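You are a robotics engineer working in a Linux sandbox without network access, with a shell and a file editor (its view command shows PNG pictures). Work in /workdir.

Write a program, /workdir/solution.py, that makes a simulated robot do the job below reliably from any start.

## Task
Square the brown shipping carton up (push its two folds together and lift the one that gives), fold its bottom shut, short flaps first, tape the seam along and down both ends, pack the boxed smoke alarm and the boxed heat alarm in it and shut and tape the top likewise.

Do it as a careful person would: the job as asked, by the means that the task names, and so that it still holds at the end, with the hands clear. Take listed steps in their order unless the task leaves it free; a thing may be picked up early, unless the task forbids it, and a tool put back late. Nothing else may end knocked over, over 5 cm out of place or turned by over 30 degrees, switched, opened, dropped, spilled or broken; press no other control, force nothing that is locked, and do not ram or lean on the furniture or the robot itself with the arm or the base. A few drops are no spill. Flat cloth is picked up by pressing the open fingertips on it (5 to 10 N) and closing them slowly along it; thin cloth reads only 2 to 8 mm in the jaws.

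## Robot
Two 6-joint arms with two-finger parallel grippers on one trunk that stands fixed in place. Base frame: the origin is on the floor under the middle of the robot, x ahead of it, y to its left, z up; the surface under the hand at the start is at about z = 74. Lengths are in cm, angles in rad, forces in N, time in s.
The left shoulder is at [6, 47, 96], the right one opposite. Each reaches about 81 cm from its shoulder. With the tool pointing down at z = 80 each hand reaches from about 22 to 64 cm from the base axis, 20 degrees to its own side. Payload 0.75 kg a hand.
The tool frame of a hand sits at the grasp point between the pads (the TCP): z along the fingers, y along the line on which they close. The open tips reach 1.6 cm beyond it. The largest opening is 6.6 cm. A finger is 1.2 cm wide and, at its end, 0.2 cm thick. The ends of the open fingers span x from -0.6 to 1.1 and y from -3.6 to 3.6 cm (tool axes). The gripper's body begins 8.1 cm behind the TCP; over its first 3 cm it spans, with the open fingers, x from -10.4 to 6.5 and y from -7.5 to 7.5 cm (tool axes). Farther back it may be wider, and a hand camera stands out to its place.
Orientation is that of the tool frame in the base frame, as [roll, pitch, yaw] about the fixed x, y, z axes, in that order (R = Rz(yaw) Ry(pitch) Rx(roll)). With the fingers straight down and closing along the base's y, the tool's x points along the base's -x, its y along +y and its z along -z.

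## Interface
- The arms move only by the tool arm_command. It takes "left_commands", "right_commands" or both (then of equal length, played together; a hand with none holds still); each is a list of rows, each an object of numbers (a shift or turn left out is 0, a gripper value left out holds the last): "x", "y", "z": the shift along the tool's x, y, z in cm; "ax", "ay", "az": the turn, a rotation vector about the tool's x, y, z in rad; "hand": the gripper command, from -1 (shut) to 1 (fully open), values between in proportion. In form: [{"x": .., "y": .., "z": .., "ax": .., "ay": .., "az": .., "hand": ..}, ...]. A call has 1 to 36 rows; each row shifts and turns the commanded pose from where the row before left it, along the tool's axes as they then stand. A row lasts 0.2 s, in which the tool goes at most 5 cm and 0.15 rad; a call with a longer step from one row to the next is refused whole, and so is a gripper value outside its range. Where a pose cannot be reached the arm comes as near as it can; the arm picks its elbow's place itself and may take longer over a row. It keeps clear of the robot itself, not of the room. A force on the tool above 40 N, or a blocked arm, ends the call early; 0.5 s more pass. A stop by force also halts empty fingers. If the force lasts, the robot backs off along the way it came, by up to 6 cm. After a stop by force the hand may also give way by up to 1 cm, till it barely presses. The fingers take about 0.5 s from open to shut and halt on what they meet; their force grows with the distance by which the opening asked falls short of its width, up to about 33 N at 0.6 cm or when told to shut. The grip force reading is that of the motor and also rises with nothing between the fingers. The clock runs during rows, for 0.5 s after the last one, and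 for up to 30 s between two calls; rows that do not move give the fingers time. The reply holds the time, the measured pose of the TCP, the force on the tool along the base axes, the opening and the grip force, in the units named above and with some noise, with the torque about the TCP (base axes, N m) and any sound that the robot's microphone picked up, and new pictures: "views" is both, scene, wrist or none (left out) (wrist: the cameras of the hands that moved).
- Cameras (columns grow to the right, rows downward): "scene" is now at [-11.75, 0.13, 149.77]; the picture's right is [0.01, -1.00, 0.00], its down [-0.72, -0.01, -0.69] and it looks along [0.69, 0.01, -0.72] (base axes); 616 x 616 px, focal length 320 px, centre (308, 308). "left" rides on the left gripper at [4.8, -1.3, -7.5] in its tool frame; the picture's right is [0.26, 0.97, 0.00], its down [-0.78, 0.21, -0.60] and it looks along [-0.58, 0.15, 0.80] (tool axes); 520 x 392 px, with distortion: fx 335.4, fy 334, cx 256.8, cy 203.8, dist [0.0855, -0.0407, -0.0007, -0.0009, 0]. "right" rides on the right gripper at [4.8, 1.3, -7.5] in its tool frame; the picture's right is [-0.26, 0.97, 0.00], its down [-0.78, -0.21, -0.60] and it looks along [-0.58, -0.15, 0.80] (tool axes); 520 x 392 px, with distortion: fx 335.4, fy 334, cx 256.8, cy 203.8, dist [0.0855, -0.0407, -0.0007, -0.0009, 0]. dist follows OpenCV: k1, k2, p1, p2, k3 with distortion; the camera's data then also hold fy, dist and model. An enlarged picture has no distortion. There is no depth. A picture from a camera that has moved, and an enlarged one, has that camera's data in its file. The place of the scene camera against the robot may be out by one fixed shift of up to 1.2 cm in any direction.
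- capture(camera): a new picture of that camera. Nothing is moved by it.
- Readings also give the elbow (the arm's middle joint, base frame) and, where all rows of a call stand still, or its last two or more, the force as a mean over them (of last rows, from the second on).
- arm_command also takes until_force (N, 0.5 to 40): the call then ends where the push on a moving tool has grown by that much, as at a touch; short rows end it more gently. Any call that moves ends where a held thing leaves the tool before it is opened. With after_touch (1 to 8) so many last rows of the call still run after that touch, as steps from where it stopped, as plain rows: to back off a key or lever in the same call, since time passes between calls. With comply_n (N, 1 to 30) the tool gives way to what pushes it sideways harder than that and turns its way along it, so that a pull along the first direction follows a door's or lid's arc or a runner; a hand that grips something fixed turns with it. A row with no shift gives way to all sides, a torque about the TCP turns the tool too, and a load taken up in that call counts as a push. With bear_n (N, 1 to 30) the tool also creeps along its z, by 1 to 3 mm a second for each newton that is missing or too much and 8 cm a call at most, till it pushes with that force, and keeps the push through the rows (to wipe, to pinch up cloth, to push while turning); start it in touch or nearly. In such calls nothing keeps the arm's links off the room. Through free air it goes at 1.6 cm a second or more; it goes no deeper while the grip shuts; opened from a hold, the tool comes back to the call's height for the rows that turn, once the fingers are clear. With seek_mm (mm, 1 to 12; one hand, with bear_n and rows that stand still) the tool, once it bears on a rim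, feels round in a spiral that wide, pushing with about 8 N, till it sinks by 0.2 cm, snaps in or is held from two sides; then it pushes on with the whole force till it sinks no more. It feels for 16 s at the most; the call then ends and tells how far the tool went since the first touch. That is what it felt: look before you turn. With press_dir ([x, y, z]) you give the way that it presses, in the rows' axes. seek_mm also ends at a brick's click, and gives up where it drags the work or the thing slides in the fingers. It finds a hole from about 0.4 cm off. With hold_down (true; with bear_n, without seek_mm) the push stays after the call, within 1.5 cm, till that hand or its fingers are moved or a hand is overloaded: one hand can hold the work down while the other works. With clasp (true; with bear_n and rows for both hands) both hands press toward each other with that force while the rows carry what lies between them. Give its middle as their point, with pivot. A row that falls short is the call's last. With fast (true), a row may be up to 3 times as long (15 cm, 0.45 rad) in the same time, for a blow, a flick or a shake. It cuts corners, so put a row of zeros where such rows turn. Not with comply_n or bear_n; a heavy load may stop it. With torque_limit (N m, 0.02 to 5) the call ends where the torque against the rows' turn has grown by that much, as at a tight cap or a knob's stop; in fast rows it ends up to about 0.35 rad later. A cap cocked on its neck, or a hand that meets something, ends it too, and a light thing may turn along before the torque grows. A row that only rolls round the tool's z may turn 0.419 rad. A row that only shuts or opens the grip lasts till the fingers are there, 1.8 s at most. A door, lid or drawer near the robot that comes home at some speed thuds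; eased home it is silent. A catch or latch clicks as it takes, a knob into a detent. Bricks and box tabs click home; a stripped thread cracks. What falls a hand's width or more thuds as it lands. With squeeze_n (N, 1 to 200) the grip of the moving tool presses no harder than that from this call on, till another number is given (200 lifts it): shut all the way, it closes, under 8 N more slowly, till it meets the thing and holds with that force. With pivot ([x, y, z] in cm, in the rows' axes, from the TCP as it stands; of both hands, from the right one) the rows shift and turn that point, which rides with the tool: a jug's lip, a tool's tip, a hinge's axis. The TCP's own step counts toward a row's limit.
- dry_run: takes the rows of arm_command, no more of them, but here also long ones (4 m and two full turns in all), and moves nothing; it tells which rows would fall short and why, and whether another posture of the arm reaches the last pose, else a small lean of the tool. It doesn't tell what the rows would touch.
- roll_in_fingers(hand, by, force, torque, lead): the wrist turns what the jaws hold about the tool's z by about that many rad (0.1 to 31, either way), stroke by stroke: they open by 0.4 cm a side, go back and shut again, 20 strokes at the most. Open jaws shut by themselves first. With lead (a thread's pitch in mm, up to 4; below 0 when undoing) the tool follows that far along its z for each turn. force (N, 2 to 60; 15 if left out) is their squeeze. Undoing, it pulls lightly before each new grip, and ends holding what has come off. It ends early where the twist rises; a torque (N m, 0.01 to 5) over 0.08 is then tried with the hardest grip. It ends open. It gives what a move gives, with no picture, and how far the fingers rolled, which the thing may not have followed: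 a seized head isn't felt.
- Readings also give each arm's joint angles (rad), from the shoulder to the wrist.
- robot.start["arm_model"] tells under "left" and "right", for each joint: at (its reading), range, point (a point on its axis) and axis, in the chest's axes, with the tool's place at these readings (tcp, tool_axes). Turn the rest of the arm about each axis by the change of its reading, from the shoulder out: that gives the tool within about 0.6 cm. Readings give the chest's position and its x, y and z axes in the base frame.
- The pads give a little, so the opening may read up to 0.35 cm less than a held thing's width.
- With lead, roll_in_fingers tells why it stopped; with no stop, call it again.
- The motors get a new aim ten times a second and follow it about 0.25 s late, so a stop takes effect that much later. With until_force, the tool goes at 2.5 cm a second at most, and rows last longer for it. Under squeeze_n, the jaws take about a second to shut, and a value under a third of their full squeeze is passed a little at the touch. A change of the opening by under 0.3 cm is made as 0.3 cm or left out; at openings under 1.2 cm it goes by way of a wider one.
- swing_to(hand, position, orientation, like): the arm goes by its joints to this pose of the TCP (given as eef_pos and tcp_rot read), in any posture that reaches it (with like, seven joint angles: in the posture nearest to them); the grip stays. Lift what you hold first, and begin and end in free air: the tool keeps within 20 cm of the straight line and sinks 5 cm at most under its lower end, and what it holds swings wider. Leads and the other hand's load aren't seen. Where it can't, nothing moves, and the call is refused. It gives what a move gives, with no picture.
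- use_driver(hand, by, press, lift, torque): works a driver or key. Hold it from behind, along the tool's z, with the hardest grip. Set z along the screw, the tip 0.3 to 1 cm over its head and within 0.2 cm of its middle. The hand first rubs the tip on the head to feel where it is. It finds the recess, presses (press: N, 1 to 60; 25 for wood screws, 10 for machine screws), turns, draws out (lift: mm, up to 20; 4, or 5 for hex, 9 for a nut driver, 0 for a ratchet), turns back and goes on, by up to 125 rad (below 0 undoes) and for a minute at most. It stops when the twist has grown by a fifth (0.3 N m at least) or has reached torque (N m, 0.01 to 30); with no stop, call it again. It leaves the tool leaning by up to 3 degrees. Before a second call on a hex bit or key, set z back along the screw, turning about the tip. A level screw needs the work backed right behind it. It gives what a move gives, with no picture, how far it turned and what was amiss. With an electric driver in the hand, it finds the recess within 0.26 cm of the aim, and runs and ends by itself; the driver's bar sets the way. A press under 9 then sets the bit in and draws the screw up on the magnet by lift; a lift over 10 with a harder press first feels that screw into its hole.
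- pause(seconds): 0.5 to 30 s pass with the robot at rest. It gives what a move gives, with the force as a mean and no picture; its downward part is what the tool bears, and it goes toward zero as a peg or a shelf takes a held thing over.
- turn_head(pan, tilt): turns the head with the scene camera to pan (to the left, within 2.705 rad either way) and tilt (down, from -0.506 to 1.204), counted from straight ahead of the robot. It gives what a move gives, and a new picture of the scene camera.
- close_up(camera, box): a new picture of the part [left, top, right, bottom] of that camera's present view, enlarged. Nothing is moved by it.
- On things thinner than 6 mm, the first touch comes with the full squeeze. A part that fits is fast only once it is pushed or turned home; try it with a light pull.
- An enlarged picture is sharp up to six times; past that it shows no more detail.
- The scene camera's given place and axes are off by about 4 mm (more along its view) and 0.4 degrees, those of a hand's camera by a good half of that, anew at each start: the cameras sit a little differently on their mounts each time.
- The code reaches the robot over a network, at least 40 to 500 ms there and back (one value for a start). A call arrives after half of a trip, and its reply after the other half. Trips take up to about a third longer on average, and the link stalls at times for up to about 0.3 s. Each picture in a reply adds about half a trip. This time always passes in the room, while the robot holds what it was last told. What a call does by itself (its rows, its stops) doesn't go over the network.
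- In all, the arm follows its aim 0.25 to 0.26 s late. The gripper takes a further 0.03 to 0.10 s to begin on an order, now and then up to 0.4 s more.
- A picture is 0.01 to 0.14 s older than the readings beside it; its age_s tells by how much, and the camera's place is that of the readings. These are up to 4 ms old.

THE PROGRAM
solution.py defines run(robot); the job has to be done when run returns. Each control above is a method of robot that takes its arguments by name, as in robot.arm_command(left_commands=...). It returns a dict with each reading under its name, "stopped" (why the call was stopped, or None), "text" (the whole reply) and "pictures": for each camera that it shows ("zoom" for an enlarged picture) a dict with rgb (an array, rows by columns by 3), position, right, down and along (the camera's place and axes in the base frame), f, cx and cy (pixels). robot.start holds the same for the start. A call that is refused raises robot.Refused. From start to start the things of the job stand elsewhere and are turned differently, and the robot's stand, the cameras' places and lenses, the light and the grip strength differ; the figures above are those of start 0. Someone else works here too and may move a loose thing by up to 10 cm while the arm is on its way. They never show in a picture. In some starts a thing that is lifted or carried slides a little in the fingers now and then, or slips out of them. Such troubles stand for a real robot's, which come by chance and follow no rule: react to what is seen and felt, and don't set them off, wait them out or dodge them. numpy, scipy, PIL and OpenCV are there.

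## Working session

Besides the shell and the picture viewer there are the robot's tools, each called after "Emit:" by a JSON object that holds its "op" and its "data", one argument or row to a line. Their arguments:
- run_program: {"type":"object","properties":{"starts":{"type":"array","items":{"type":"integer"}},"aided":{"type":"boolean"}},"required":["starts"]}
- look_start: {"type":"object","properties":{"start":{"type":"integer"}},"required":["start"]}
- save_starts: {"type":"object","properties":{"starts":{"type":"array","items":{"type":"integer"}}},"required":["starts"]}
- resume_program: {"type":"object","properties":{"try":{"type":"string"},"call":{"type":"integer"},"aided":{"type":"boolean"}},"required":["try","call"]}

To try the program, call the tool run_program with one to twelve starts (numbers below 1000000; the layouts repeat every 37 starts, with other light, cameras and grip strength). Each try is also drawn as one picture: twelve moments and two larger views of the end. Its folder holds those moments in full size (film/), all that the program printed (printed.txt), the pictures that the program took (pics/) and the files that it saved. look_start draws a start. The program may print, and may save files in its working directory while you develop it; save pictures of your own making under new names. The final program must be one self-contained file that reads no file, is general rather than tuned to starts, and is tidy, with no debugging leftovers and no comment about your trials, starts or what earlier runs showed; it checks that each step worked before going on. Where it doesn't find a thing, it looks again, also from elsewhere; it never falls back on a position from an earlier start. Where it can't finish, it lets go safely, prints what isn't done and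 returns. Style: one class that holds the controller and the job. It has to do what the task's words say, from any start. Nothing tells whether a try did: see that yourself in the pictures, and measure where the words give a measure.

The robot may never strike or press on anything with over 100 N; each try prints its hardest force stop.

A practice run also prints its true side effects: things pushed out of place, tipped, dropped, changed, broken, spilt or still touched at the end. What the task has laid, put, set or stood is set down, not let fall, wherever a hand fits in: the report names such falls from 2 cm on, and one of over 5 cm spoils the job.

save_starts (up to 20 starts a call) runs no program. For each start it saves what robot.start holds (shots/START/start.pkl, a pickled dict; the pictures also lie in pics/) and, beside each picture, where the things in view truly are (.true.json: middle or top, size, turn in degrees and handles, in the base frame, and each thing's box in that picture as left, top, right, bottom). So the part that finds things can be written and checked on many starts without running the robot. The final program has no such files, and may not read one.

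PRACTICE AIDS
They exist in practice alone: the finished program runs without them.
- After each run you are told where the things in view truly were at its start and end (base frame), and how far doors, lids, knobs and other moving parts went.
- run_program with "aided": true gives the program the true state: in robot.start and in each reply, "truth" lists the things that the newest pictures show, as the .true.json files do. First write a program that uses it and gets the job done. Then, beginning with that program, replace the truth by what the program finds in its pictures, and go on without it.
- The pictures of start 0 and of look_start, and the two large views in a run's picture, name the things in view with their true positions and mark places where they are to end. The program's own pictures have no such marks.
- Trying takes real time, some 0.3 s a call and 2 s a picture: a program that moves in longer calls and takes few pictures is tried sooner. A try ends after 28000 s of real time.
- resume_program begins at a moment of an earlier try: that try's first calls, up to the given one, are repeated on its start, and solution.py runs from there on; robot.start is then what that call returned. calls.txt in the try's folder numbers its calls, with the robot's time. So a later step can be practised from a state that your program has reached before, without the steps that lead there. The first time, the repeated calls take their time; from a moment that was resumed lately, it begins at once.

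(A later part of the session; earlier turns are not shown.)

Emit:
{"op": "run_program", "data": {
  "starts": [209,218,222,228,229,230,231,232,233,234,235,236],
  "aided": true
}}

```text
start 209: the program ran to its end; ended at 1015 s after 554 calls; force stops 0; side effects: none; picture: runs/194_start209/film.png
truly, at the start (base frame, cm): brown shipping carton middle [38.5, -12.2, 74.2], turned -91.0 degrees; boxed smoke alarm middle [37.6, 9.0, 79.2], turned -17.0 degrees; brown shipping carton inside top [32.8, -12.1, 82.8], turned -91.0 degrees; boxed heat alarm middle [60.8, 3.9, 79.2], turned 156.0 degrees; brown shipping carton front bottom flap middle [27.9, -12.1, 74.2], turned to 0.0 degrees (shut 90.0, open 0.0); brown shipping carton left bottom flap middle [28.3, -8.6, 74.9], turned to 0.0 degrees (shut 90.0, open 0.0); brown shipping carton left wall middle [38.5, -8.7, 74.9], turned to 2.0 degrees (shut 90.0, open 0.0); brown shipping carton back bottom flap middle [27.7, -29.1, 75.2], turned to 0.0 degrees (shut 90.0, open 0.0); brown shipping carton back wall middle [38.3, -29.2, 75.2], turned to 178.0 degrees (shut 90.0, open 0.0); brown shipping carton left top flap middle [48.8, -8.8, 74.9], turned to 0.0 degrees (shut 90.0, open 0.0); brown shipping carton front top flap middle [49.1, -12.3, 74.2], turned to 0.0 degrees (shut 90.0, open 0.0); brown shipping carton back top flap middle [48.9, -29.3, 75.2], turned to 0.0 degrees (shut 90.0, open 0.0)
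truly, at the end (base frame, cm): brown shipping carton middle [43.5, -8.5, 80.5], turned -41.0 degrees; boxed smoke alarm middle [41.5, -18.2, 79.9], turned -42.0 degrees; brown shipping carton inside top [37.8, -15.0, 74.8], turned -41.0 degrees; boxed heat alarm middle [33.6, -10.7, 79.9], turned 138.0 degrees; brown shipping carton back top flap middle [34.9, -18.3, 86.8], turned to 90.1 degrees (shut 90.0, open 0.0); brown shipping carton right top flap middle [43.7, -20.2, 86.4], turned to 90.0 degrees (shut 90.0, open 0.0); brown shipping carton back wall middle [32.1, -21.6, 80.5], turned to 90.1 degrees (shut 90.0, open 0.0); brown shipping carton front top flap middle [40.7, -11.7, 86.8], turned to 90.3 degrees (shut 90.0, open 0.0); brown shipping carton right wall middle [47.0, -23.1, 80.5], turned to 89.9 degrees (shut 90.0, open 0.0); brown shipping carton left top flap middle [31.9, -9.8, 86.4], turned to 90.0 degrees (shut 90.0, open 0.0); red tape gun middle [48.2, -58.4, 76.9], turned 4.0 degrees
truly, parts that move: brown shipping carton front bottom flap turns from 90 (shut) to 0 (open) degrees: 0 at the start, -4.5 to 90.3 on the way, 90 at the end; brown shipping carton left bottom flap turns from 90 (shut) to 0 (open) degrees: 0 at the start, 0 to 102.5 on the way, 89.7 at the end; brown shipping carton left wall turns from 90 (shut) to 0 (open) degrees: 2 at the start, 2 to 135 on the way, 89.9 at the end; brown shipping carton back bottom flap turns from 90 (shut) to 0 (open) degrees: 0 at the start, -5.4 to 90.3 on the way, 90 at the end; brown shipping carton back wall turns from 90 (shut) to 0 (open) degrees: 178 at the start, 45 to 178 on the way, 90.1 at the end; brown shipping carton left top flap turns from 90 (shut) to 0 (open) degrees: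 0 at the start, -0.1 to 97.8 on the way, 90 at the end; brown shipping carton front top flap turns from 90 (shut) to 0 (open) degrees: 0 at the start, -8.1 to 90.3 on the way, 90.3 at the end; brown shipping carton back top flap turns from 90 (shut) to 0 (open) degrees: 0 at the start, -10 to 90.3 on the way, 90.1 at the end
231 retry tape the tape gun has slid in the fingers  | (37.8 -14.9 88.9|49) wall 90 B 90 90 90 88 T 0 0 1 1 gun x -13.0 tilt 101
554 end  | (37.8 -15.1 80.5|49) wall - B - - - 90 T 90 90 90 90

start 218: the program ran to its end; ended at 842 s after 518 calls; force stops 0; side effects: none; picture: runs/194_start218/film.png
truly, at the start (base frame, cm): brown shipping carton middle [39.0, -10.5, 74.2], turned -90.0 degrees; boxed smoke alarm middle [56.2, 16.9, 79.2], turned 121.0 degrees; brown shipping carton inside top [33.3, -10.5, 82.8], turned -90.0 degrees; boxed heat alarm middle [31.6, 8.6, 79.2], turned -70.0 degrees; brown shipping carton left bottom flap middle [28.8, -7.0, 74.9], turned to 0.0 degrees (shut 90.0, open 0.0); brown shipping carton front bottom flap middle [28.4, -10.5, 74.2], turned to 0.0 degrees (shut 90.0, open 0.0); brown shipping carton left wall middle [39.0, -7.0, 74.9], turned to 2.0 degrees (shut 90.0, open 0.0); brown shipping carton back bottom flap middle [28.4, -27.5, 75.2], turned to 0.0 degrees (shut 90.0, open 0.0); brown shipping carton back wall middle [39.0, -27.5, 75.2], turned to 178.0 degrees (shut 90.0, open 0.0); brown shipping carton left top flap middle [49.2, -7.0, 74.9], turned to 0.0 degrees (shut 90.0, open 0.0); brown shipping carton front top flap middle [49.6, -10.5, 74.2], turned to 0.0 degrees (shut 90.0, open 0.0); brown shipping carton back top flap middle [49.6, -27.5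, 75.2], turned to 0.0 degrees (shut 90.0, open 0.0)
truly, at the end (base frame, cm): brown shipping carton middle [43.0, -8.0, 80.5], turned -41.0 degrees; boxed smoke alarm middle [33.0, -10.7, 79.9], turned 136.0 degrees; brown shipping carton back top flap middle [34.4, -17.8, 86.8], turned to 90.0 degrees (shut 90.0, open 0.0); brown shipping carton right top flap middle [43.2, -19.7, 86.4], turned to 89.9 degrees (shut 90.0, open 0.0); brown shipping carton back wall middle [31.5, -21.0, 80.5], turned to 90.1 degrees (shut 90.0, open 0.0); brown shipping carton right wall middle [46.4, -22.5, 80.5], turned to 89.9 degrees (shut 90.0, open 0.0); brown shipping carton front top flap middle [40.1, -11.2, 86.8], turned to 90.2 degrees (shut 90.0, open 0.0); brown shipping carton left top flap middle [31.4, -9.3, 86.4], turned to 89.9 degrees (shut 90.0, open 0.0); red tape gun middle [43.8, -54.1, 76.9], turned 2.0 degrees
truly, parts that move: brown shipping carton left bottom flap turns from 90 (shut) to 0 (open) degrees: 0 at the start, 0 to 99.7 on the way, 89.7 at the end; brown shipping carton front bottom flap turns from 90 (shut) to 0 (open) degrees: 0 at the start, -3.7 to 90.3 on the way, 90 at the end; brown shipping carton left wall turns from 90 (shut) to 0 (open) degrees: 2 at the start, 2 to 135 on the way, 89.9 at the end; brown shipping carton back bottom flap turns from 90 (shut) to 0 (open) degrees: 0 at the start, -5.6 to 90.3 on the way, 90 at the end; brown shipping carton back wall turns from 90 (shut) to 0 (open) degrees: 178 at the start, 45 to 178 on the way, 90.1 at the end; brown shipping carton left top flap turns from 90 (shut) to 0 (open) degrees: 0 at the start, 0 to 97.5 on the way, 89.9 at the end; brown shipping carton front top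 flap turns from 90 (shut) to 0 (open) degrees: 0 at the start, -9.8 to 90.2 on the way, 90.2 at the end; brown shipping carton back top flap turns from 90 (shut) to 0 (open) degrees: 0 at the start, -8.6 to 90.3 on the way, 90 at the end
518 end  | (37.2 -14.5 80.5|49) wall - B - - - 90 T 90 90 90 90

start 222: the program ran to its end; ended at 841 s after 524 calls; force stops 0; side effects: none; picture: runs/194_start222/film.png
truly, at the start (base frame, cm): boxed smoke alarm middle [31.4, 16.4, 79.2], turned 143.0 degrees; brown shipping carton inside top [33.3, -10.5, 82.8], turned -90.0 degrees; boxed heat alarm middle [49.1, 19.3, 79.2], turned 123.0 degrees; brown shipping carton left bottom flap middle [28.8, -7.0, 74.9], turned to 0.0 degrees (shut 90.0, open 0.0); brown shipping carton left wall middle [39.0, -7.0, 74.9], turned to 2.0 degrees (shut 90.0, open 0.0); brown shipping carton front bottom flap middle [28.4, -10.5, 74.2], turned to 0.0 degrees (shut 90.0, open 0.0); brown shipping carton left top flap middle [49.2, -7.0, 74.9], turned to 0.0 degrees (shut 90.0, open 0.0); brown shipping carton front top flap middle [49.6, -10.5, 74.2], turned to 0.0 degrees (shut 90.0, open 0.0); brown shipping carton back bottom flap middle [28.4, -27.5, 75.2], turned to 0.0 degrees (shut 90.0, open 0.0); brown shipping carton back wall middle [39.0, -27.5, 75.2], turned to 178.0 degrees (shut 90.0, open 0.0); brown shipping carton back top flap middle [49.6, -27.5, 75.2], turned to 0.0 degrees (shut 90.0, open 0.0)
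truly, at the end (base frame, cm): brown shipping carton middle [43.4, -8.2, 80.5], turned -42.0 degrees; brown shipping carton back top flap middle [34.9, -18.1, 86.8], turned to 90.2 degrees (shut 90.0, open 0.0); brown shipping carton right top flap middle [43.6, -20.0, 86.4], turned to 90.0 degrees (shut 90.0, open 0.0); brown shipping carton back wall middle [32.1, -21.4, 80.5], turned to 90.9 degrees (shut 90.0, open 0.0); brown shipping carton front top flap middle [40.6, -11.4, 86.8], turned to 90.3 degrees (shut 90.0, open 0.0); brown shipping carton right wall middle [46.9, -22.9, 80.5], turned to 89.1 degrees (shut 90.0, open 0.0); brown shipping carton left top flap middle [31.9, -9.5, 86.4], turned to 90.0 degrees (shut 90.0, open 0.0); red tape gun middle [43.3, -54.4, 76.9], turned 1.0 degrees
truly, parts that move: brown shipping carton left bottom flap turns from 90 (shut) to 0 (open) degrees: 0 at the start, 0 to 101.5 on the way, 89.7 at the end; brown shipping carton left wall turns from 90 (shut) to 0 (open) degrees: 2 at the start, 2 to 135 on the way, 89.1 at the end; brown shipping carton front bottom flap turns from 90 (shut) to 0 (open) degrees: 0 at the start, -3.7 to 90.3 on the way, 90 at the end; brown shipping carton left top flap turns from 90 (shut) to 0 (open) degrees: 0 at the start, 0 to 96.9 on the way, 90 at the end; brown shipping carton front top flap turns from 90 (shut) to 0 (open) degrees: 0 at the start, -10.9 to 90.3 on the way, 90.3 at the end; brown shipping carton back bottom flap turns from 90 (shut) to 0 (open) degrees: 0 at the start, -5.8 to 90.3 on the way, 90 at the end; brown shipping carton back wall turns from 90 (shut) to 0 (open) degrees: 178 at the start, 45 to 178 on the way, 90.9 at the end; brown shipping carton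 back top flap turns from 90 (shut) to 0 (open) degrees: 0 at the start, -8.5 to 90.3 on the way, 90.2 at the end
524 end  | (37.8 -14.8 80.5|49) wall - B - - - 90 T 90 90 90 90

start 228: the program ran to its end; ended at 893 s after 495 calls; force stops 0; side effects: none; picture: runs/194_start228/film.png
truly, at the start (base frame, cm): brown shipping carton middle [36.6, -9.8, 74.2], turned -82.0 degrees; boxed smoke alarm middle [34.6, 13.0, 79.2], turned -4.0 degrees; brown shipping carton inside top [30.9, -10.6, 82.8], turned -82.0 degrees; boxed heat alarm middle [49.8, 16.8, 79.2], turned -153.0 degrees; brown shipping carton left wall middle [36.1, -6.4, 74.9], turned to 2.0 degrees (shut 90.0, open 0.0); brown shipping carton left bottom flap middle [25.9, -7.8, 74.9], turned to 0.0 degrees (shut 90.0, open 0.0); brown shipping carton front bottom flap middle [26.0, -11.3, 74.2], turned to 0.0 degrees (shut 90.0, open 0.0); brown shipping carton left top flap middle [46.2, -4.9, 74.9], turned to 0.0 degrees (shut 90.0, open 0.0); brown shipping carton back wall middle [39.0, -26.7, 75.2], turned to 178.0 degrees (shut 90.0, open 0.0); brown shipping carton back bottom flap middle [28.4, -28.2, 75.2], turned to 0.0 degrees (shut 90.0, open 0.0); brown shipping carton front top flap middle [47.1, -8.3, 74.2], turned to 0.0 degrees (shut 90.0, open 0.0); brown shipping carton back top flap middle [49.5, -25.1, 75.2], turned to 0.0 degrees (shut 90.0, open 0.0); carton leaflet middle [65.9, -23.1, 87.3], turned -88.0 degrees
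truly, at the end (base frame, cm): brown shipping carton middle [42.9, -7.6, 80.5], turned -38.0 degrees; boxed smoke alarm middle [41.5, -17.7, 79.9], turned -38.0 degrees; boxed heat alarm middle [32.2, -10.6, 79.9], turned -38.0 degrees; brown shipping carton back top flap middle [34.8, -17.9, 86.8], turned to 90.0 degrees (shut 90.0, open 0.0); brown shipping carton right top flap middle [43.7, -19.3, 86.4], turned to 90.0 degrees (shut 90.0, open 0.0); brown shipping carton back wall middle [32.1, -21.2, 80.5], turned to 90.1 degrees (shut 90.0, open 0.0); brown shipping carton front top flap middle [40.2, -11.0, 86.8], turned to 90.3 degrees (shut 90.0, open 0.0); brown shipping carton left top flap middle [31.3, -9.5, 86.4], turned to 90.0 degrees (shut 90.0, open 0.0); brown shipping carton right wall middle [47.0, -22.0, 80.5], turned to 89.9 degrees (shut 90.0, open 0.0); red tape gun middle [43.2, -53.9, 76.9], turned 5.0 degrees
truly, parts that move: brown shipping carton left wall turns from 90 (shut) to 0 (open) degrees: 2 at the start, 2 to 135 on the way, 89.9 at the end; brown shipping carton left bottom flap turns from 90 (shut) to 0 (open) degrees: 0 at the start, 0 to 96 on the way, 89.7 at the end; brown shipping carton front bottom flap turns from 90 (shut) to 0 (open) degrees: 0 at the start, -4.5 to 90.3 on the way, 90 at the end; brown shipping carton left top flap turns from 90 (shut) to 0 (open) degrees: 0 at the start, 0 to 97.3 on the way, 90 at the end; brown shipping carton back wall turns from 90 (shut) to 0 (open) degrees: 178 at the start, 45 to 178 on the way, 90.1 at the end; brown shipping carton back bottom flap turns from 90 (shut) to 0 (open) degrees: 0 at the start, -3.2 to 90.3 on the way, 90 at the end; brown shipping carton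 front top flap turns from 90 (shut) to 0 (open) degrees: 0 at the start, -9.1 to 90.3 on the way, 90.3 at the end; brown shipping carton back top flap turns from 90 (shut) to 0 (open) degrees: 0 at the start, -8.4 to 90.3 on the way, 90 at the end
495 end  | (37.5 -14.4 80.5|52) wall - B - - - 90 T 90 90 90 90

start 229: the program ran to its end; ended at 891 s after 484 calls; force stops 0; side effects: none; picture: runs/194_start229/film.png
truly, at the start (base frame, cm): boxed smoke alarm middle [32.0, 12.8, 79.2], turned -106.0 degrees; brown shipping carton inside top [40.7, -9.5, 82.8], turned -88.0 degrees; boxed heat alarm middle [59.5, 14.0, 79.2], turned -62.0 degrees; brown shipping carton back bottom flap middle [36.5, -26.7, 75.2], turned to 0.0 degrees (shut 90.0, open 0.0); brown shipping carton front bottom flap middle [35.8, -9.7, 74.2], turned to 0.0 degrees (shut 90.0, open 0.0); brown shipping carton left bottom flap middle [36.0, -6.2, 74.9], turned to 0.0 degrees (shut 90.0, open 0.0); brown shipping carton back wall middle [47.1, -26.3, 75.2], turned to 178.0 degrees (shut 90.0, open 0.0); brown shipping carton left wall middle [46.3, -5.8, 74.9], turned to 2.0 degrees (shut 90.0, open 0.0); brown shipping carton back top flap middle [57.7, -25.9, 75.2], turned to 0.0 degrees (shut 90.0, open 0.0); brown shipping carton left top flap middle [56.5, -5.4, 74.9], turned to 0.0 degrees (shut 90.0, open 0.0); brown shipping carton front top flap middle [57.0, -8.9, 74.2], turned to 0.0 degrees (shut 90.0, open 0.0)
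truly, at the end (base frame, cm): brown shipping carton middle [43.1, -7.9, 80.5], turned -43.0 degrees; brown shipping carton back top flap middle [34.5, -17.7, 86.8], turned to 90.1 degrees (shut 90.0, open 0.0); brown shipping carton right top flap middle [43.0, -19.8, 86.4], turned to 90.0 degrees (shut 90.0, open 0.0); brown shipping carton back wall middle [31.5, -20.8, 80.5], turned to 91.4 degrees (shut 90.0, open 0.0); brown shipping carton right wall middle [46.2, -22.7, 80.5], turned to 88.6 degrees (shut 90.0, open 0.0); brown shipping carton front top flap middle [40.1, -11.0, 86.8], turned to 90.3 degrees (shut 90.0, open 0.0); brown shipping carton left top flap middle [31.6, -8.9, 86.4], turned to 90.0 degrees (shut 90.0, open 0.0); red tape gun middle [48.2, -48.7, 76.9], turned 4.0 degrees
truly, parts that move: brown shipping carton back bottom flap turns from 90 (shut) to 0 (open) degrees: 0 at the start, -3.3 to 90.3 on the way, 90 at the end; brown shipping carton front bottom flap turns from 90 (shut) to 0 (open) degrees: 0 at the start, -2.7 to 90.3 on the way, 90 at the end; brown shipping carton left bottom flap turns from 90 (shut) to 0 (open) degrees: 0 at the start, 0 to 101.3 on the way, 89.7 at the end; brown shipping carton back wall turns from 90 (shut) to 0 (open) degrees: 178 at the start, 45.7 to 178 on the way, 91.4 at the end; brown shipping carton left wall turns from 90 (shut) to 0 (open) degrees: 2 at the start, 2 to 134.3 on the way, 88.6 at the end; brown shipping carton back top flap turns from 90 (shut) to 0 (open) degrees: 0 at the start, -7.6 to 90.3 on the way, 90.1 at the end; brown shipping carton left top flap turns from 90 (shut) to 0 (open) degrees: 0 at the start, 0 to 98 on the way, 90 at the end; brown shipping carton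 front top flap turns from 90 (shut) to 0 (open) degrees: 0 at the start, -8.7 to 90.3 on the way, 90.3 at the end
484 end  | (37.3 -14.4 80.5|47) wall - B - - - 90 T 90 90 90 90

start 230: the program ran to its end; ended at 940 s after 501 calls; force stops 0; side effects: none; picture: runs/194_start230/film.png
truly, at the start (base frame, cm): brown shipping carton middle [43.1, -10.8, 74.2], turned -87.0 degrees; boxed smoke alarm middle [37.8, 15.8, 79.2], turned 49.0 degrees; brown shipping carton inside top [37.4, -11.1, 82.8], turned -87.0 degrees; boxed heat alarm middle [59.3, 13.4, 79.2], turned 152.0 degrees; brown shipping carton left bottom flap middle [32.7, -7.9, 74.9], turned to 0.0 degrees (shut 90.0, open 0.0); brown shipping carton front bottom flap middle [32.5, -11.4, 74.2], turned to 0.0 degrees (shut 90.0, open 0.0); brown shipping carton left wall middle [42.9, -7.3, 74.9], turned to 2.0 degrees (shut 90.0, open 0.0); brown shipping carton back bottom flap middle [33.4, -28.4, 75.2], turned to 0.0 degrees (shut 90.0, open 0.0); brown shipping carton back wall middle [44.0, -27.8, 75.2], turned to 178.0 degrees (shut 90.0, open 0.0); brown shipping carton left top flap middle [53.2, -6.8, 74.9], turned to 0.0 degrees (shut 90.0, open 0.0); brown shipping carton front top flap middle [53.7, -10.3, 74.2], turned to 0.0 degrees (shut 90.0, open 0.0); brown shipping carton back top flap middle [54.6, -27.3, 75.2], turned to 0.0 degrees (shut 90.0, open 0.0); carton leaflet middle [71.0, -19.4, 87.3], turned -94.0 degrees
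truly, at the end (base frame, cm): brown shipping carton middle [43.2, -7.9, 80.5], turned -41.0 degrees; boxed smoke alarm middle [41.9, -17.9, 79.9], turned -39.0 degrees; boxed heat alarm middle [33.7, -10.7, 79.9], turned 141.0 degrees; brown shipping carton back top flap middle [35.0, -18.0, 86.8], turned to 90.1 degrees (shut 90.0, open 0.0); brown shipping carton right top flap middle [43.6, -19.8, 86.4], turned to 90.0 degrees (shut 90.0, open 0.0); brown shipping carton back wall middle [32.1, -21.2, 80.5], turned to 91.2 degrees (shut 90.0, open 0.0); brown shipping carton front top flap middle [40.4, -11.1, 86.8], turned to 90.3 degrees (shut 90.0, open 0.0); brown shipping carton right wall middle [46.9, -22.5, 80.5], turned to 88.8 degrees (shut 90.0, open 0.0); brown shipping carton left top flap middle [31.8, -9.4, 86.4], turned to 90.0 degrees (shut 90.0, open 0.0); red tape gun middle [43.2, -53.3, 76.9], turned 5.0 degrees
truly, parts that move: brown shipping carton left bottom flap turns from 90 (shut) to 0 (open) degrees: 0 at the start, 0 to 105.2 on the way, 89.7 at the end; brown shipping carton front bottom flap turns from 90 (shut) to 0 (open) degrees: 0 at the start, -4.4 to 90.3 on the way, 90 at the end; brown shipping carton left wall turns from 90 (shut) to 0 (open) degrees: 2 at the start, 2 to 135 on the way, 88.8 at the end; brown shipping carton back bottom flap turns from 90 (shut) to 0 (open) degrees: 0 at the start, -3.1 to 90.3 on the way, 90 at the end; brown shipping carton back wall turns from 90 (shut) to 0 (open) degrees: 178 at the start, 45 to 178 on the way, 91.2 at the end; brown shipping carton left top flap turns from 90 (shut) to 0 (open) degrees: 0 at the start, 0 to 97.9 on the way, 90 at the end; brown shipping carton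 front top flap turns from 90 (shut) to 0 (open) degrees: 0 at the start, -7.9 to 90.3 on the way, 90.3 at the end; brown shipping carton back top flap turns from 90 (shut) to 0 (open) degrees: 0 at the start, -8.6 to 90.3 on the way, 90.1 at the end
501 end  | (37.7 -14.6 80.5|49) wall - B - - - 90 T 90 90 90 90

start 231: the program ran to its end; ended at 859 s after 492 calls; force stops 0; side effects: none; picture: runs/194_start231/film.png
truly, at the start (base frame, cm): brown shipping carton middle [46.1, -9.7, 74.2], turned -98.0 degrees; boxed smoke alarm middle [32.3, 16.8, 79.2], turned -132.0 degrees; brown shipping carton inside top [40.4, -8.9, 82.8], turned -98.0 degrees; boxed heat alarm middle [53.5, 13.1, 79.2], turned -31.0 degrees; brown shipping carton front bottom flap middle [35.5, -8.2, 74.2], turned to 0.0 degrees (shut 90.0, open 0.0); brown shipping carton left bottom flap middle [36.4, -4.8, 74.9], turned to 0.0 degrees (shut 90.0, open 0.0); brown shipping carton back bottom flap middle [33.2, -25.0, 75.2], turned to 0.0 degrees (shut 90.0, open 0.0); brown shipping carton left wall middle [46.6, -6.2, 74.9], turned to 2.0 degrees (shut 90.0, open 0.0); brown shipping carton back wall middle [43.7, -26.5, 75.2], turned to 178.0 degrees (shut 90.0, open 0.0); brown shipping carton left top flap middle [56.7, -7.7, 74.9], turned to 0.0 degrees (shut 90.0, open 0.0); brown shipping carton front top flap middle [56.6, -11.2, 74.2], turned to 0.0 degrees (shut 90.0, open 0.0); brown shipping carton back top flap middle [54.2, -28.0, 75.2], turned to 0.0 degrees (shut 90.0, open 0.0)
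truly, at the end (base frame, cm): brown shipping carton middle [42.3, -7.7, 80.5], turned -43.0 degrees; boxed smoke alarm middle [40.5, -17.6, 79.9], turned 139.0 degrees; boxed heat alarm middle [32.3, -10.1, 79.9], turned -44.0 degrees; brown shipping carton back top flap middle [33.6, -17.5, 86.9], turned to 89.4 degrees (shut 90.0, open 0.0); brown shipping carton right top flap middle [42.2, -19.6, 86.4], turned to 89.8 degrees (shut 90.0, open 0.0); brown shipping carton back wall middle [30.6, -20.6, 80.5], turned to 90.9 degrees (shut 90.0, open 0.0); brown shipping carton right wall middle [45.4, -22.5, 80.5], turned to 89.1 degrees (shut 90.0, open 0.0); brown shipping carton front top flap middle [39.3, -10.9, 86.8], turned to 90.1 degrees (shut 90.0, open 0.0); brown shipping carton left top flap middle [30.7, -8.8, 86.4], turned to 89.8 degrees (shut 90.0, open 0.0); red tape gun middle [48.3, -48.6, 76.9], turned 4.0 degrees
truly, parts that move: brown shipping carton front bottom flap turns from 90 (shut) to 0 (open) degrees: 0 at the start, -2.2 to 90.3 on the way, 90 at the end; brown shipping carton left bottom flap turns from 90 (shut) to 0 (open) degrees: 0 at the start, 0 to 101.3 on the way, 89.7 at the end; brown shipping carton back bottom flap turns from 90 (shut) to 0 (open) degrees: 0 at the start, -4.7 to 90.3 on the way, 90 at the end; brown shipping carton left wall turns from 90 (shut) to 0 (open) degrees: 2 at the start, 2 to 133.1 on the way, 89.1 at the end; brown shipping carton back wall turns from 90 (shut) to 0 (open) degrees: 178 at the start, 46.9 to 178 on the way, 90.9 at the end; brown shipping carton left top flap turns from 90 (shut) to 0 (open) degrees: 0 at the start, 0 to 97.9 on the way, 89.8 at the end; brown shipping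 carton front top flap turns from 90 (shut) to 0 (open) degrees: 0 at the start, -9.5 to 90.3 on the way, 90.1 at the end; brown shipping carton back top flap turns from 90 (shut) to 0 (open) degrees: 0 at the start, -5.1 to 90.3 on the way, 89.4 at the end
492 end  | (36.5 -14.2 80.5|47) wall - B - - - 90 T 90 90 90 89

start 232: the program ran to its end; ended at 1013 s after 568 calls; force stops 0; side effects: none; picture: runs/194_start232/film.png
truly, at the start (base frame, cm): brown shipping carton middle [40.8, -12.6, 74.2], turned -91.0 degrees; boxed smoke alarm middle [45.8, 6.5, 79.2], turned -18.0 degrees; brown shipping carton inside top [35.1, -12.5, 82.8], turned -91.0 degrees; boxed heat alarm middle [57.1, 18.6, 79.2], turned 166.0 degrees; brown shipping carton left bottom flap middle [30.6, -8.9, 74.9], turned to 0.0 degrees (shut 90.0, open 0.0); brown shipping carton front bottom flap middle [30.2, -12.4, 74.2], turned to 0.0 degrees (shut 90.0, open 0.0); brown shipping carton left wall middle [40.9, -9.1, 74.9], turned to 2.0 degrees (shut 90.0, open 0.0); brown shipping carton back bottom flap middle [29.8, -29.4, 75.2], turned to 0.0 degrees (shut 90.0, open 0.0); brown shipping carton back wall middle [40.5, -29.6, 75.2], turned to 178.0 degrees (shut 90.0, open 0.0); brown shipping carton left top flap middle [51.1, -9.3, 74.9], turned to 0.0 degrees (shut 90.0, open 0.0); brown shipping carton front top flap middle [51.4, -12.8, 74.2], turned to 0.0 degrees (shut 90.0, open 0.0); brown shipping carton back top flap middle [51.1, -29.8, 75.2], turned to 0.0 degrees (shut 90.0, open 0.0)
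truly, at the end (base frame, cm): brown shipping carton middle [43.8, -7.7, 80.5], turned -42.0 degrees; brown shipping carton back top flap middle [35.1, -17.4, 86.8], turned to 90.2 degrees (shut 90.0, open 0.0); brown shipping carton right top flap middle [43.9, -19.4, 86.4], turned to 90.0 degrees (shut 90.0, open 0.0); brown shipping carton back wall middle [32.2, -20.6, 80.5], turned to 90.2 degrees (shut 90.0, open 0.0); brown shipping carton right wall middle [47.1, -22.3, 80.5], turned to 89.8 degrees (shut 90.0, open 0.0); brown shipping carton front top flap middle [40.9, -10.9, 86.8], turned to 90.3 degrees (shut 90.0, open 0.0); brown shipping carton left top flap middle [32.2, -8.9, 86.4], turned to 90.0 degrees (shut 90.0, open 0.0); red tape gun middle [47.9, -53.8, 76.9], turned 4.0 degrees
truly, parts that move: brown shipping carton left bottom flap turns from 90 (shut) to 0 (open) degrees: 0 at the start, 0 to 102.9 on the way, 89.7 at the end; brown shipping carton front bottom flap turns from 90 (shut) to 0 (open) degrees: 0 at the start, -1.5 to 90.3 on the way, 90 at the end; brown shipping carton left wall turns from 90 (shut) to 0 (open) degrees: 2 at the start, 2 to 135 on the way, 89.8 at the end; brown shipping carton back bottom flap turns from 90 (shut) to 0 (open) degrees: 0 at the start, -4.8 to 90.3 on the way, 90 at the end; brown shipping carton back wall turns from 90 (shut) to 0 (open) degrees: 178 at the start, 45 to 178 on the way, 90.2 at the end; brown shipping carton left top flap turns from 90 (shut) to 0 (open) degrees: 0 at the start, 0 to 97.9 on the way, 90 at the end; brown shipping carton front top flap turns from 90 (shut) to 0 (open) degrees: 0 at the start, -8 to 90.3 on the way, 90.3 at the end; brown shipping carton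 back top flap turns from 90 (shut) to 0 (open) degrees: 0 at the start, -6.4 to 90.3 on the way, 90.2 at the end
435 retry tape a thing slipped out of the fingers  | (38.0 -14.2 80.5|48) wall 90 B 90 - 90 90 T 90 90 90 88
462 fallen tape gun 2 (46.8 -66.9 74.0|24) 0.73 0.33  
486 fallen tape gun 1 (43.2 -62.4 74.0|55) 0.71 0.95  
568 end  | (38.0 -14.2 80.5|48) wall - B - - - 90 T 90 90 90 90

start 233: the program ran to its end; ended at 833 s after 497 calls; force stops 0; side effects: none; picture: runs/194_start233/film.png
truly, at the start (base frame, cm): boxed smoke alarm middle [34.7, 11.5, 79.2], turned 169.0 degrees; brown shipping carton inside top [30.7, -11.9, 82.8], turned -80.0 degrees; boxed heat alarm middle [53.6, 9.1, 79.2], turned 33.0 degrees; brown shipping carton back wall middle [39.2, -27.7, 75.2], turned to 178.0 degrees (shut 90.0, open 0.0); brown shipping carton back bottom flap middle [28.7, -29.5, 75.2], turned to 0.0 degrees (shut 90.0, open 0.0); brown shipping carton left wall middle [35.7, -7.5, 74.9], turned to 2.0 degrees (shut 90.0, open 0.0); brown shipping carton back top flap middle [49.7, -25.9, 75.2], turned to 0.0 degrees (shut 90.0, open 0.0); brown shipping carton front bottom flap middle [25.9, -12.7, 74.2], turned to 0.0 degrees (shut 90.0, open 0.0); brown shipping carton left bottom flap middle [25.6, -9.2, 74.9], turned to 0.0 degrees (shut 90.0, open 0.0); brown shipping carton front top flap middle [46.8, -9.1, 74.2], turned to 0.0 degrees (shut 90.0, open 0.0); brown shipping carton left top flap middle [45.8, -5.7, 74.9], turned to 0.0 degrees (shut 90.0, open 0.0); red tape gun middle [47.4, -53.8, 76.9], turned 5.0 degrees; carton leaflet middle [77.5, -13.1, 87.3], turned -90.0 degrees
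truly, at the end (base frame, cm): brown shipping carton middle [43.4, -7.8, 80.5], turned -39.0 degrees; brown shipping carton back top flap middle [35.2, -17.9, 86.8], turned to 90.1 degrees (shut 90.0, open 0.0); brown shipping carton right top flap middle [44.0, -19.5, 86.4], turned to 90.0 degrees (shut 90.0, open 0.0); brown shipping carton back wall middle [32.4, -21.3, 80.5], turned to 90.2 degrees (shut 90.0, open 0.0); brown shipping carton front top flap middle [40.7, -11.2, 86.8], turned to 90.3 degrees (shut 90.0, open 0.0); brown shipping carton left top flap middle [31.8, -9.6, 86.4], turned to 90.0 degrees (shut 90.0, open 0.0); brown shipping carton right wall middle [47.3, -22.3, 80.5], turned to 89.8 degrees (shut 90.0, open 0.0); red tape gun middle [48.0, -53.7, 76.9], turned 3.0 degrees
truly, parts that move: brown shipping carton back wall turns from 90 (shut) to 0 (open) degrees: 178 at the start, 45 to 178 on the way, 90.2 at the end; brown shipping carton back bottom flap turns from 90 (shut) to 0 (open) degrees: 0 at the start, -5.2 to 90.3 on the way, 90 at the end; brown shipping carton left wall turns from 90 (shut) to 0 (open) degrees: 2 at the start, 2 to 135 on the way, 89.8 at the end; brown shipping carton back top flap turns from 90 (shut) to 0 (open) degrees: 0 at the start, -9.2 to 90.3 on the way, 90.1 at the end; brown shipping carton front bottom flap turns from 90 (shut) to 0 (open) degrees: 0 at the start, -4.4 to 90.3 on the way, 90 at the end; brown shipping carton left bottom flap turns from 90 (shut) to 0 (open) degrees: 0 at the start, 0 to 101 on the way, 89.8 at the end; brown shipping carton front top flap turns from 90 (shut) to 0 (open) degrees: 0 at the start, -9.3 to 90.3 on the way, 90.3 at the end; brown shipping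 carton left top flap turns from 90 (shut) to 0 (open) degrees: 0 at the start, 0 to 97.9 on the way, 90 at the end
497 end  | (37.9 -14.6 80.5|51) wall - B - - - 90 T 90 90 90 90

start 234: the program ran to its end; ended at 920 s after 550 calls; force stops 0; side effects: none; picture: runs/194_start234/film.png
truly, at the start (base frame, cm): brown shipping carton middle [38.1, -1.3, 74.2], turned -72.0 degrees; boxed smoke alarm middle [32.3, 28.4, 79.2], turned 97.0 degrees; brown shipping carton inside top [32.7, -3.1, 82.8], turned -72.0 degrees; boxed heat alarm middle [46.7, 20.5, 79.2], turned 4.0 degrees; brown shipping carton left wall middle [37.0, 2.0, 74.9], turned to 2.0 degrees (shut 90.0, open 0.0); brown shipping carton left bottom flap middle [27.3, -1.2, 74.9], turned to 0.0 degrees (shut 90.0, open 0.0); brown shipping carton front bottom flap middle [28.0, -4.6, 74.2], turned to 0.0 degrees (shut 90.0, open 0.0); brown shipping carton left top flap middle [46.7, 5.2, 74.9], turned to 0.0 degrees (shut 90.0, open 0.0); brown shipping carton front top flap middle [48.2, 2.0, 74.2], turned to 0.0 degrees (shut 90.0, open 0.0); brown shipping carton back wall middle [43.4, -17.5, 75.2], turned to 178.0 degrees (shut 90.0, open 0.0); brown shipping carton back bottom flap middle [33.2, -20.8, 75.2], turned to 0.0 degrees (shut 90.0, open 0.0); brown shipping carton back top flap middle [53.5, -14.2, 75.2], turned to 0.0 degrees (shut 90.0, open 0.0); carton leaflet middle [74.9, -8.7, 87.3], turned -100.0 degrees
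truly, at the end (base frame, cm): brown shipping carton middle [43.8, -8.4, 80.5], turned -44.0 degrees; boxed smoke alarm middle [41.9, -18.4, 79.9], turned -45.0 degrees; boxed heat alarm middle [33.6, -10.5, 79.9], turned 135.0 degrees; brown shipping carton back top flap middle [34.9, -17.9, 86.8], turned to 89.4 degrees (shut 90.0, open 0.0); brown shipping carton right top flap middle [43.5, -20.2, 86.4], turned to 89.9 degrees (shut 90.0, open 0.0); brown shipping carton back wall middle [31.9, -21.1, 80.5], turned to 90.3 degrees (shut 90.0, open 0.0); brown shipping carton right wall middle [46.7, -23.1, 80.5], turned to 89.7 degrees (shut 90.0, open 0.0); brown shipping carton front top flap middle [40.8, -11.5, 86.8], turned to 90.1 degrees (shut 90.0, open 0.0); brown shipping carton left top flap middle [32.2, -9.3, 86.4], turned to 89.9 degrees (shut 90.0, open 0.0); red tape gun middle [48.0, -43.0, 76.9], turned 10.0 degrees
truly, parts that move: brown shipping carton left wall turns from 90 (shut) to 0 (open) degrees: 2 at the start, 2 to 135 on the way, 89.7 at the end; brown shipping carton left bottom flap turns from 90 (shut) to 0 (open) degrees: 0 at the start, 0 to 100.2 on the way, 89.7 at the end; brown shipping carton front bottom flap turns from 90 (shut) to 0 (open) degrees: 0 at the start, -2.5 to 90.3 on the way, 90 at the end; brown shipping carton left top flap turns from 90 (shut) to 0 (open) degrees: 0 at the start, 0 to 97.8 on the way, 89.9 at the end; brown shipping carton front top flap turns from 90 (shut) to 0 (open) degrees: 0 at the start, -9.3 to 90.3 on the way, 90.1 at the end; brown shipping carton back wall turns from 90 (shut) to 0 (open) degrees: 178 at the start, 45 to 178 on the way, 90.3 at the end; brown shipping carton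 back bottom flap turns from 90 (shut) to 0 (open) degrees: 0 at the start, -5 to 90.3 on the way, 90 at the end; brown shipping carton back top flap turns from 90 (shut) to 0 (open) degrees: 0 at the start, -5.5 to 90.3 on the way, 89.4 at the end
40 retry park_boxes a thing slipped out of the fingers  |  wall 2 B 0 - 0 0 T 0 - 0 -
50 fallen smoke alarm 0 (40.6 32.8 74.0|120) -0.10 0.72  
228 retry tape a thing slipped out of the fingers  | (37.8 -14.9 88.9|47) wall 90 B 90 - 86 89 T 0 - 1 1
254 fallen tape gun 1 (44.1 -43.3 74.0|30) 0.65 0.93  
550 end  | (37.8 -14.8 80.5|46) wall - B - - - 90 T 90 90 90 89

start 235: the program ran to its end; ended at 1011 s after 497 calls; force stops 0; side effects: none; picture: runs/194_start235/film.png
truly, at the start (base frame, cm): brown shipping carton middle [40.8, -7.0, 74.2], turned -70.0 degrees; boxed smoke alarm middle [39.9, 18.9, 79.2], turned -73.0 degrees; brown shipping carton inside top [35.4, -8.9, 82.8], turned -70.0 degrees; boxed heat alarm middle [56.2, 23.4, 79.2], turned 139.0 degrees; brown shipping carton left bottom flap middle [29.9, -7.1, 74.9], turned to 0.0 degrees (shut 90.0, open 0.0); brown shipping carton front bottom flap middle [30.7, -10.6, 74.2], turned to 0.0 degrees (shut 90.0, open 0.0); brown shipping carton left wall middle [39.6, -3.7, 74.9], turned to 2.0 degrees (shut 90.0, open 0.0); brown shipping carton back bottom flap middle [36.4, -26.6, 75.2], turned to 0.0 degrees (shut 90.0, open 0.0); brown shipping carton back wall middle [46.5, -23.0, 75.2], turned to 178.0 degrees (shut 90.0, open 0.0); brown shipping carton left top flap middle [49.2, -0.3, 74.9], turned to 0.0 degrees (shut 90.0, open 0.0); brown shipping carton front top flap middle [50.8, -3.5, 74.2], turned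 to 0.0 degrees (shut 90.0, open 0.0); brown shipping carton back top flap middle [56.5, -19.5, 75.2], turned to 0.0 degrees (shut 90.0, open 0.0)
truly, at the end (base frame, cm): brown shipping carton middle [43.7, -8.2, 80.5], turned -44.0 degrees; boxed smoke alarm middle [41.8, -17.8, 79.9], turned 141.0 degrees; boxed heat alarm middle [33.6, -9.9, 79.9], turned 139.0 degrees; brown shipping carton back top flap middle [34.7, -17.6, 86.8], turned to 90.1 degrees (shut 90.0, open 0.0); brown shipping carton right top flap middle [43.4, -19.9, 86.4], turned to 90.0 degrees (shut 90.0, open 0.0); brown shipping carton back wall middle [31.7, -20.7, 80.5], turned to 90.3 degrees (shut 90.0, open 0.0); red tape gun middle [42.9, -42.8, 76.9], turned 13.0 degrees; brown shipping carton right wall middle [46.5, -22.9, 80.5], turned to 89.7 degrees (shut 90.0, open 0.0); brown shipping carton front top flap middle [40.7, -11.3, 86.8], turned to 90.3 degrees (shut 90.0, open 0.0); brown shipping carton left top flap middle [32.1, -9.0, 86.4], turned to 90.0 degrees (shut 90.0, open 0.0)
truly, parts that move: brown shipping carton left bottom flap turns from 90 (shut) to 0 (open) degrees: 0 at the start, 0 to 101.8 on the way, 89.7 at the end; brown shipping carton front bottom flap turns from 90 (shut) to 0 (open) degrees: 0 at the start, -3.2 to 90.3 on the way, 90 at the end; brown shipping carton left wall turns from 90 (shut) to 0 (open) degrees: 2 at the start, 2 to 135 on the way, 89.7 at the end; brown shipping carton back bottom flap turns from 90 (shut) to 0 (open) degrees: 0 at the start, -2.1 to 90.3 on the way, 90 at the end; brown shipping carton back wall turns from 90 (shut) to 0 (open) degrees: 178 at the start, 45 to 178 on the way, 90.3 at the end; brown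 shipping carton left top flap turns from 90 (shut) to 0 (open) degrees: 0 at the start, 0 to 97.9 on the way, 90 at the end; brown shipping carton front top flap turns from 90 (shut) to 0 (open) degrees: 0 at the start, -6.3 to 90.3 on the way, 90.3 at the end; brown shipping carton back top flap turns from 90 (shut) to 0 (open) degrees: 0 at the start, -7.1 to 90.3 on the way, 90.1 at the end
497 end  | (37.7 -14.4 80.5|46) wall - B - - - 90 T 90 90 90 90

start 236: the program ran to its end; ended at 1024 s after 573 calls; force stops 0; side effects: none; picture: runs/194_start236/film.png
truly, at the start (base frame, cm): boxed smoke alarm middle [47.3, -0.1, 79.2], turned 152.0 degrees; brown shipping carton inside top [41.7, -20.9, 82.8], turned -114.0 degrees; boxed heat alarm middle [54.2, 11.0, 79.2], turned 1.0 degrees; brown shipping carton left bottom flap middle [39.0, -15.9, 74.9], turned to 0.0 degrees (shut 90.0, open 0.0); brown shipping carton front bottom flap middle [37.2, -18.9, 74.2], turned to 0.0 degrees (shut 90.0, open 0.0); brown shipping carton left wall middle [48.4, -20.1, 74.9], turned to 2.0 degrees (shut 90.0, open 0.0); brown shipping carton back bottom flap middle [30.3, -34.4, 75.2], turned to 0.0 degrees (shut 90.0, open 0.0); brown shipping carton back wall middle [39.9, -38.8, 75.2], turned to 178.0 degrees (shut 90.0, open 0.0)
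truly, at the end (base frame, cm): brown shipping carton middle [43.0, -7.7, 80.5], turned -40.0 degrees; boxed smoke alarm middle [41.0, -17.7, 79.9], turned 140.0 degrees; brown shipping carton inside top [37.3, -14.3, 74.8], turned -40.0 degrees; boxed heat alarm middle [32.5, -10.0, 79.9], turned 140.0 degrees; brown shipping carton back top flap middle [34.5, -17.6, 86.8], turned to 90.1 degrees (shut 90.0, open 0.0); brown shipping carton right top flap middle [43.3, -19.4, 86.4], turned to 90.0 degrees (shut 90.0, open 0.0); brown shipping carton back wall middle [31.7, -20.9, 80.5], turned to 90.1 degrees (shut 90.0, open 0.0); brown shipping carton front top flap middle [40.2, -11.0, 86.8], turned to 90.3 degrees (shut 90.0, open 0.0); brown shipping carton right wall middle [46.6, -22.2, 80.5], turned to 89.9 degrees (shut 90.0, open 0.0); brown shipping carton left top flap middle [31.4, -9.2, 86.4], turned to 90.0 degrees (shut 90.0, open 0.0)
truly, parts that move: brown shipping carton left bottom flap turns from 90 (shut) to 0 (open) degrees: 0 at the start, 0 to 100.5 on the way, 89.7 at the end; brown shipping carton front bottom flap turns from 90 (shut) to 0 (open) degrees: 0 at the start, -4 to 90.3 on the way, 90 at the end; brown shipping carton left wall turns from 90 (shut) to 0 (open) degrees: 2 at the start, 2 to 132.8 on the way, 89.9 at the end; brown shipping carton back bottom flap turns from 90 (shut) to 0 (open) degrees: 0 at the start, -4.1 to 90.3 on the way, 90 at the end; brown shipping carton back wall turns from 90 (shut) to 0 (open) degrees: 178 at the start, 47.2 to 178 on the way, 90.1 at the end; brown shipping carton back top flap turns from 90 (shut) to 0 (open) degrees: 0 at the start, -8.2 to 90.3 on the way, 90.1 at the end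; brown shipping carton front top flap turns from 90 (shut) to 0 (open) degrees: 0 at the start, -9 to 90.3 on the way, 90.3 at the end; brown shipping carton left top flap turns from 90 (shut) to 0 (open) degrees: 0 at the start, 0 to 97.9 on the way, 90 at the end
222 retry tape a thing slipped out of the fingers  | (37.5 -14.1 88.9|49) wall 90 B 90 - 88 88 T 0 - 1 0
250 fallen tape gun 1 (44.3 -62.4 74.0|25) 0.61 0.92  
263 retry tape a thing slipped out of the fingers  | (37.4 -14.0 88.9|49) wall 90 B 90 - 88 88 T 0 - 1 1
291 fallen tape gun 1 (43.9 -61.9 74.0|26) 0.61 0.92  
573 end  | (37.4 -14.3 80.5|49) wall - B - - - 90 T 90 90 90 90
```

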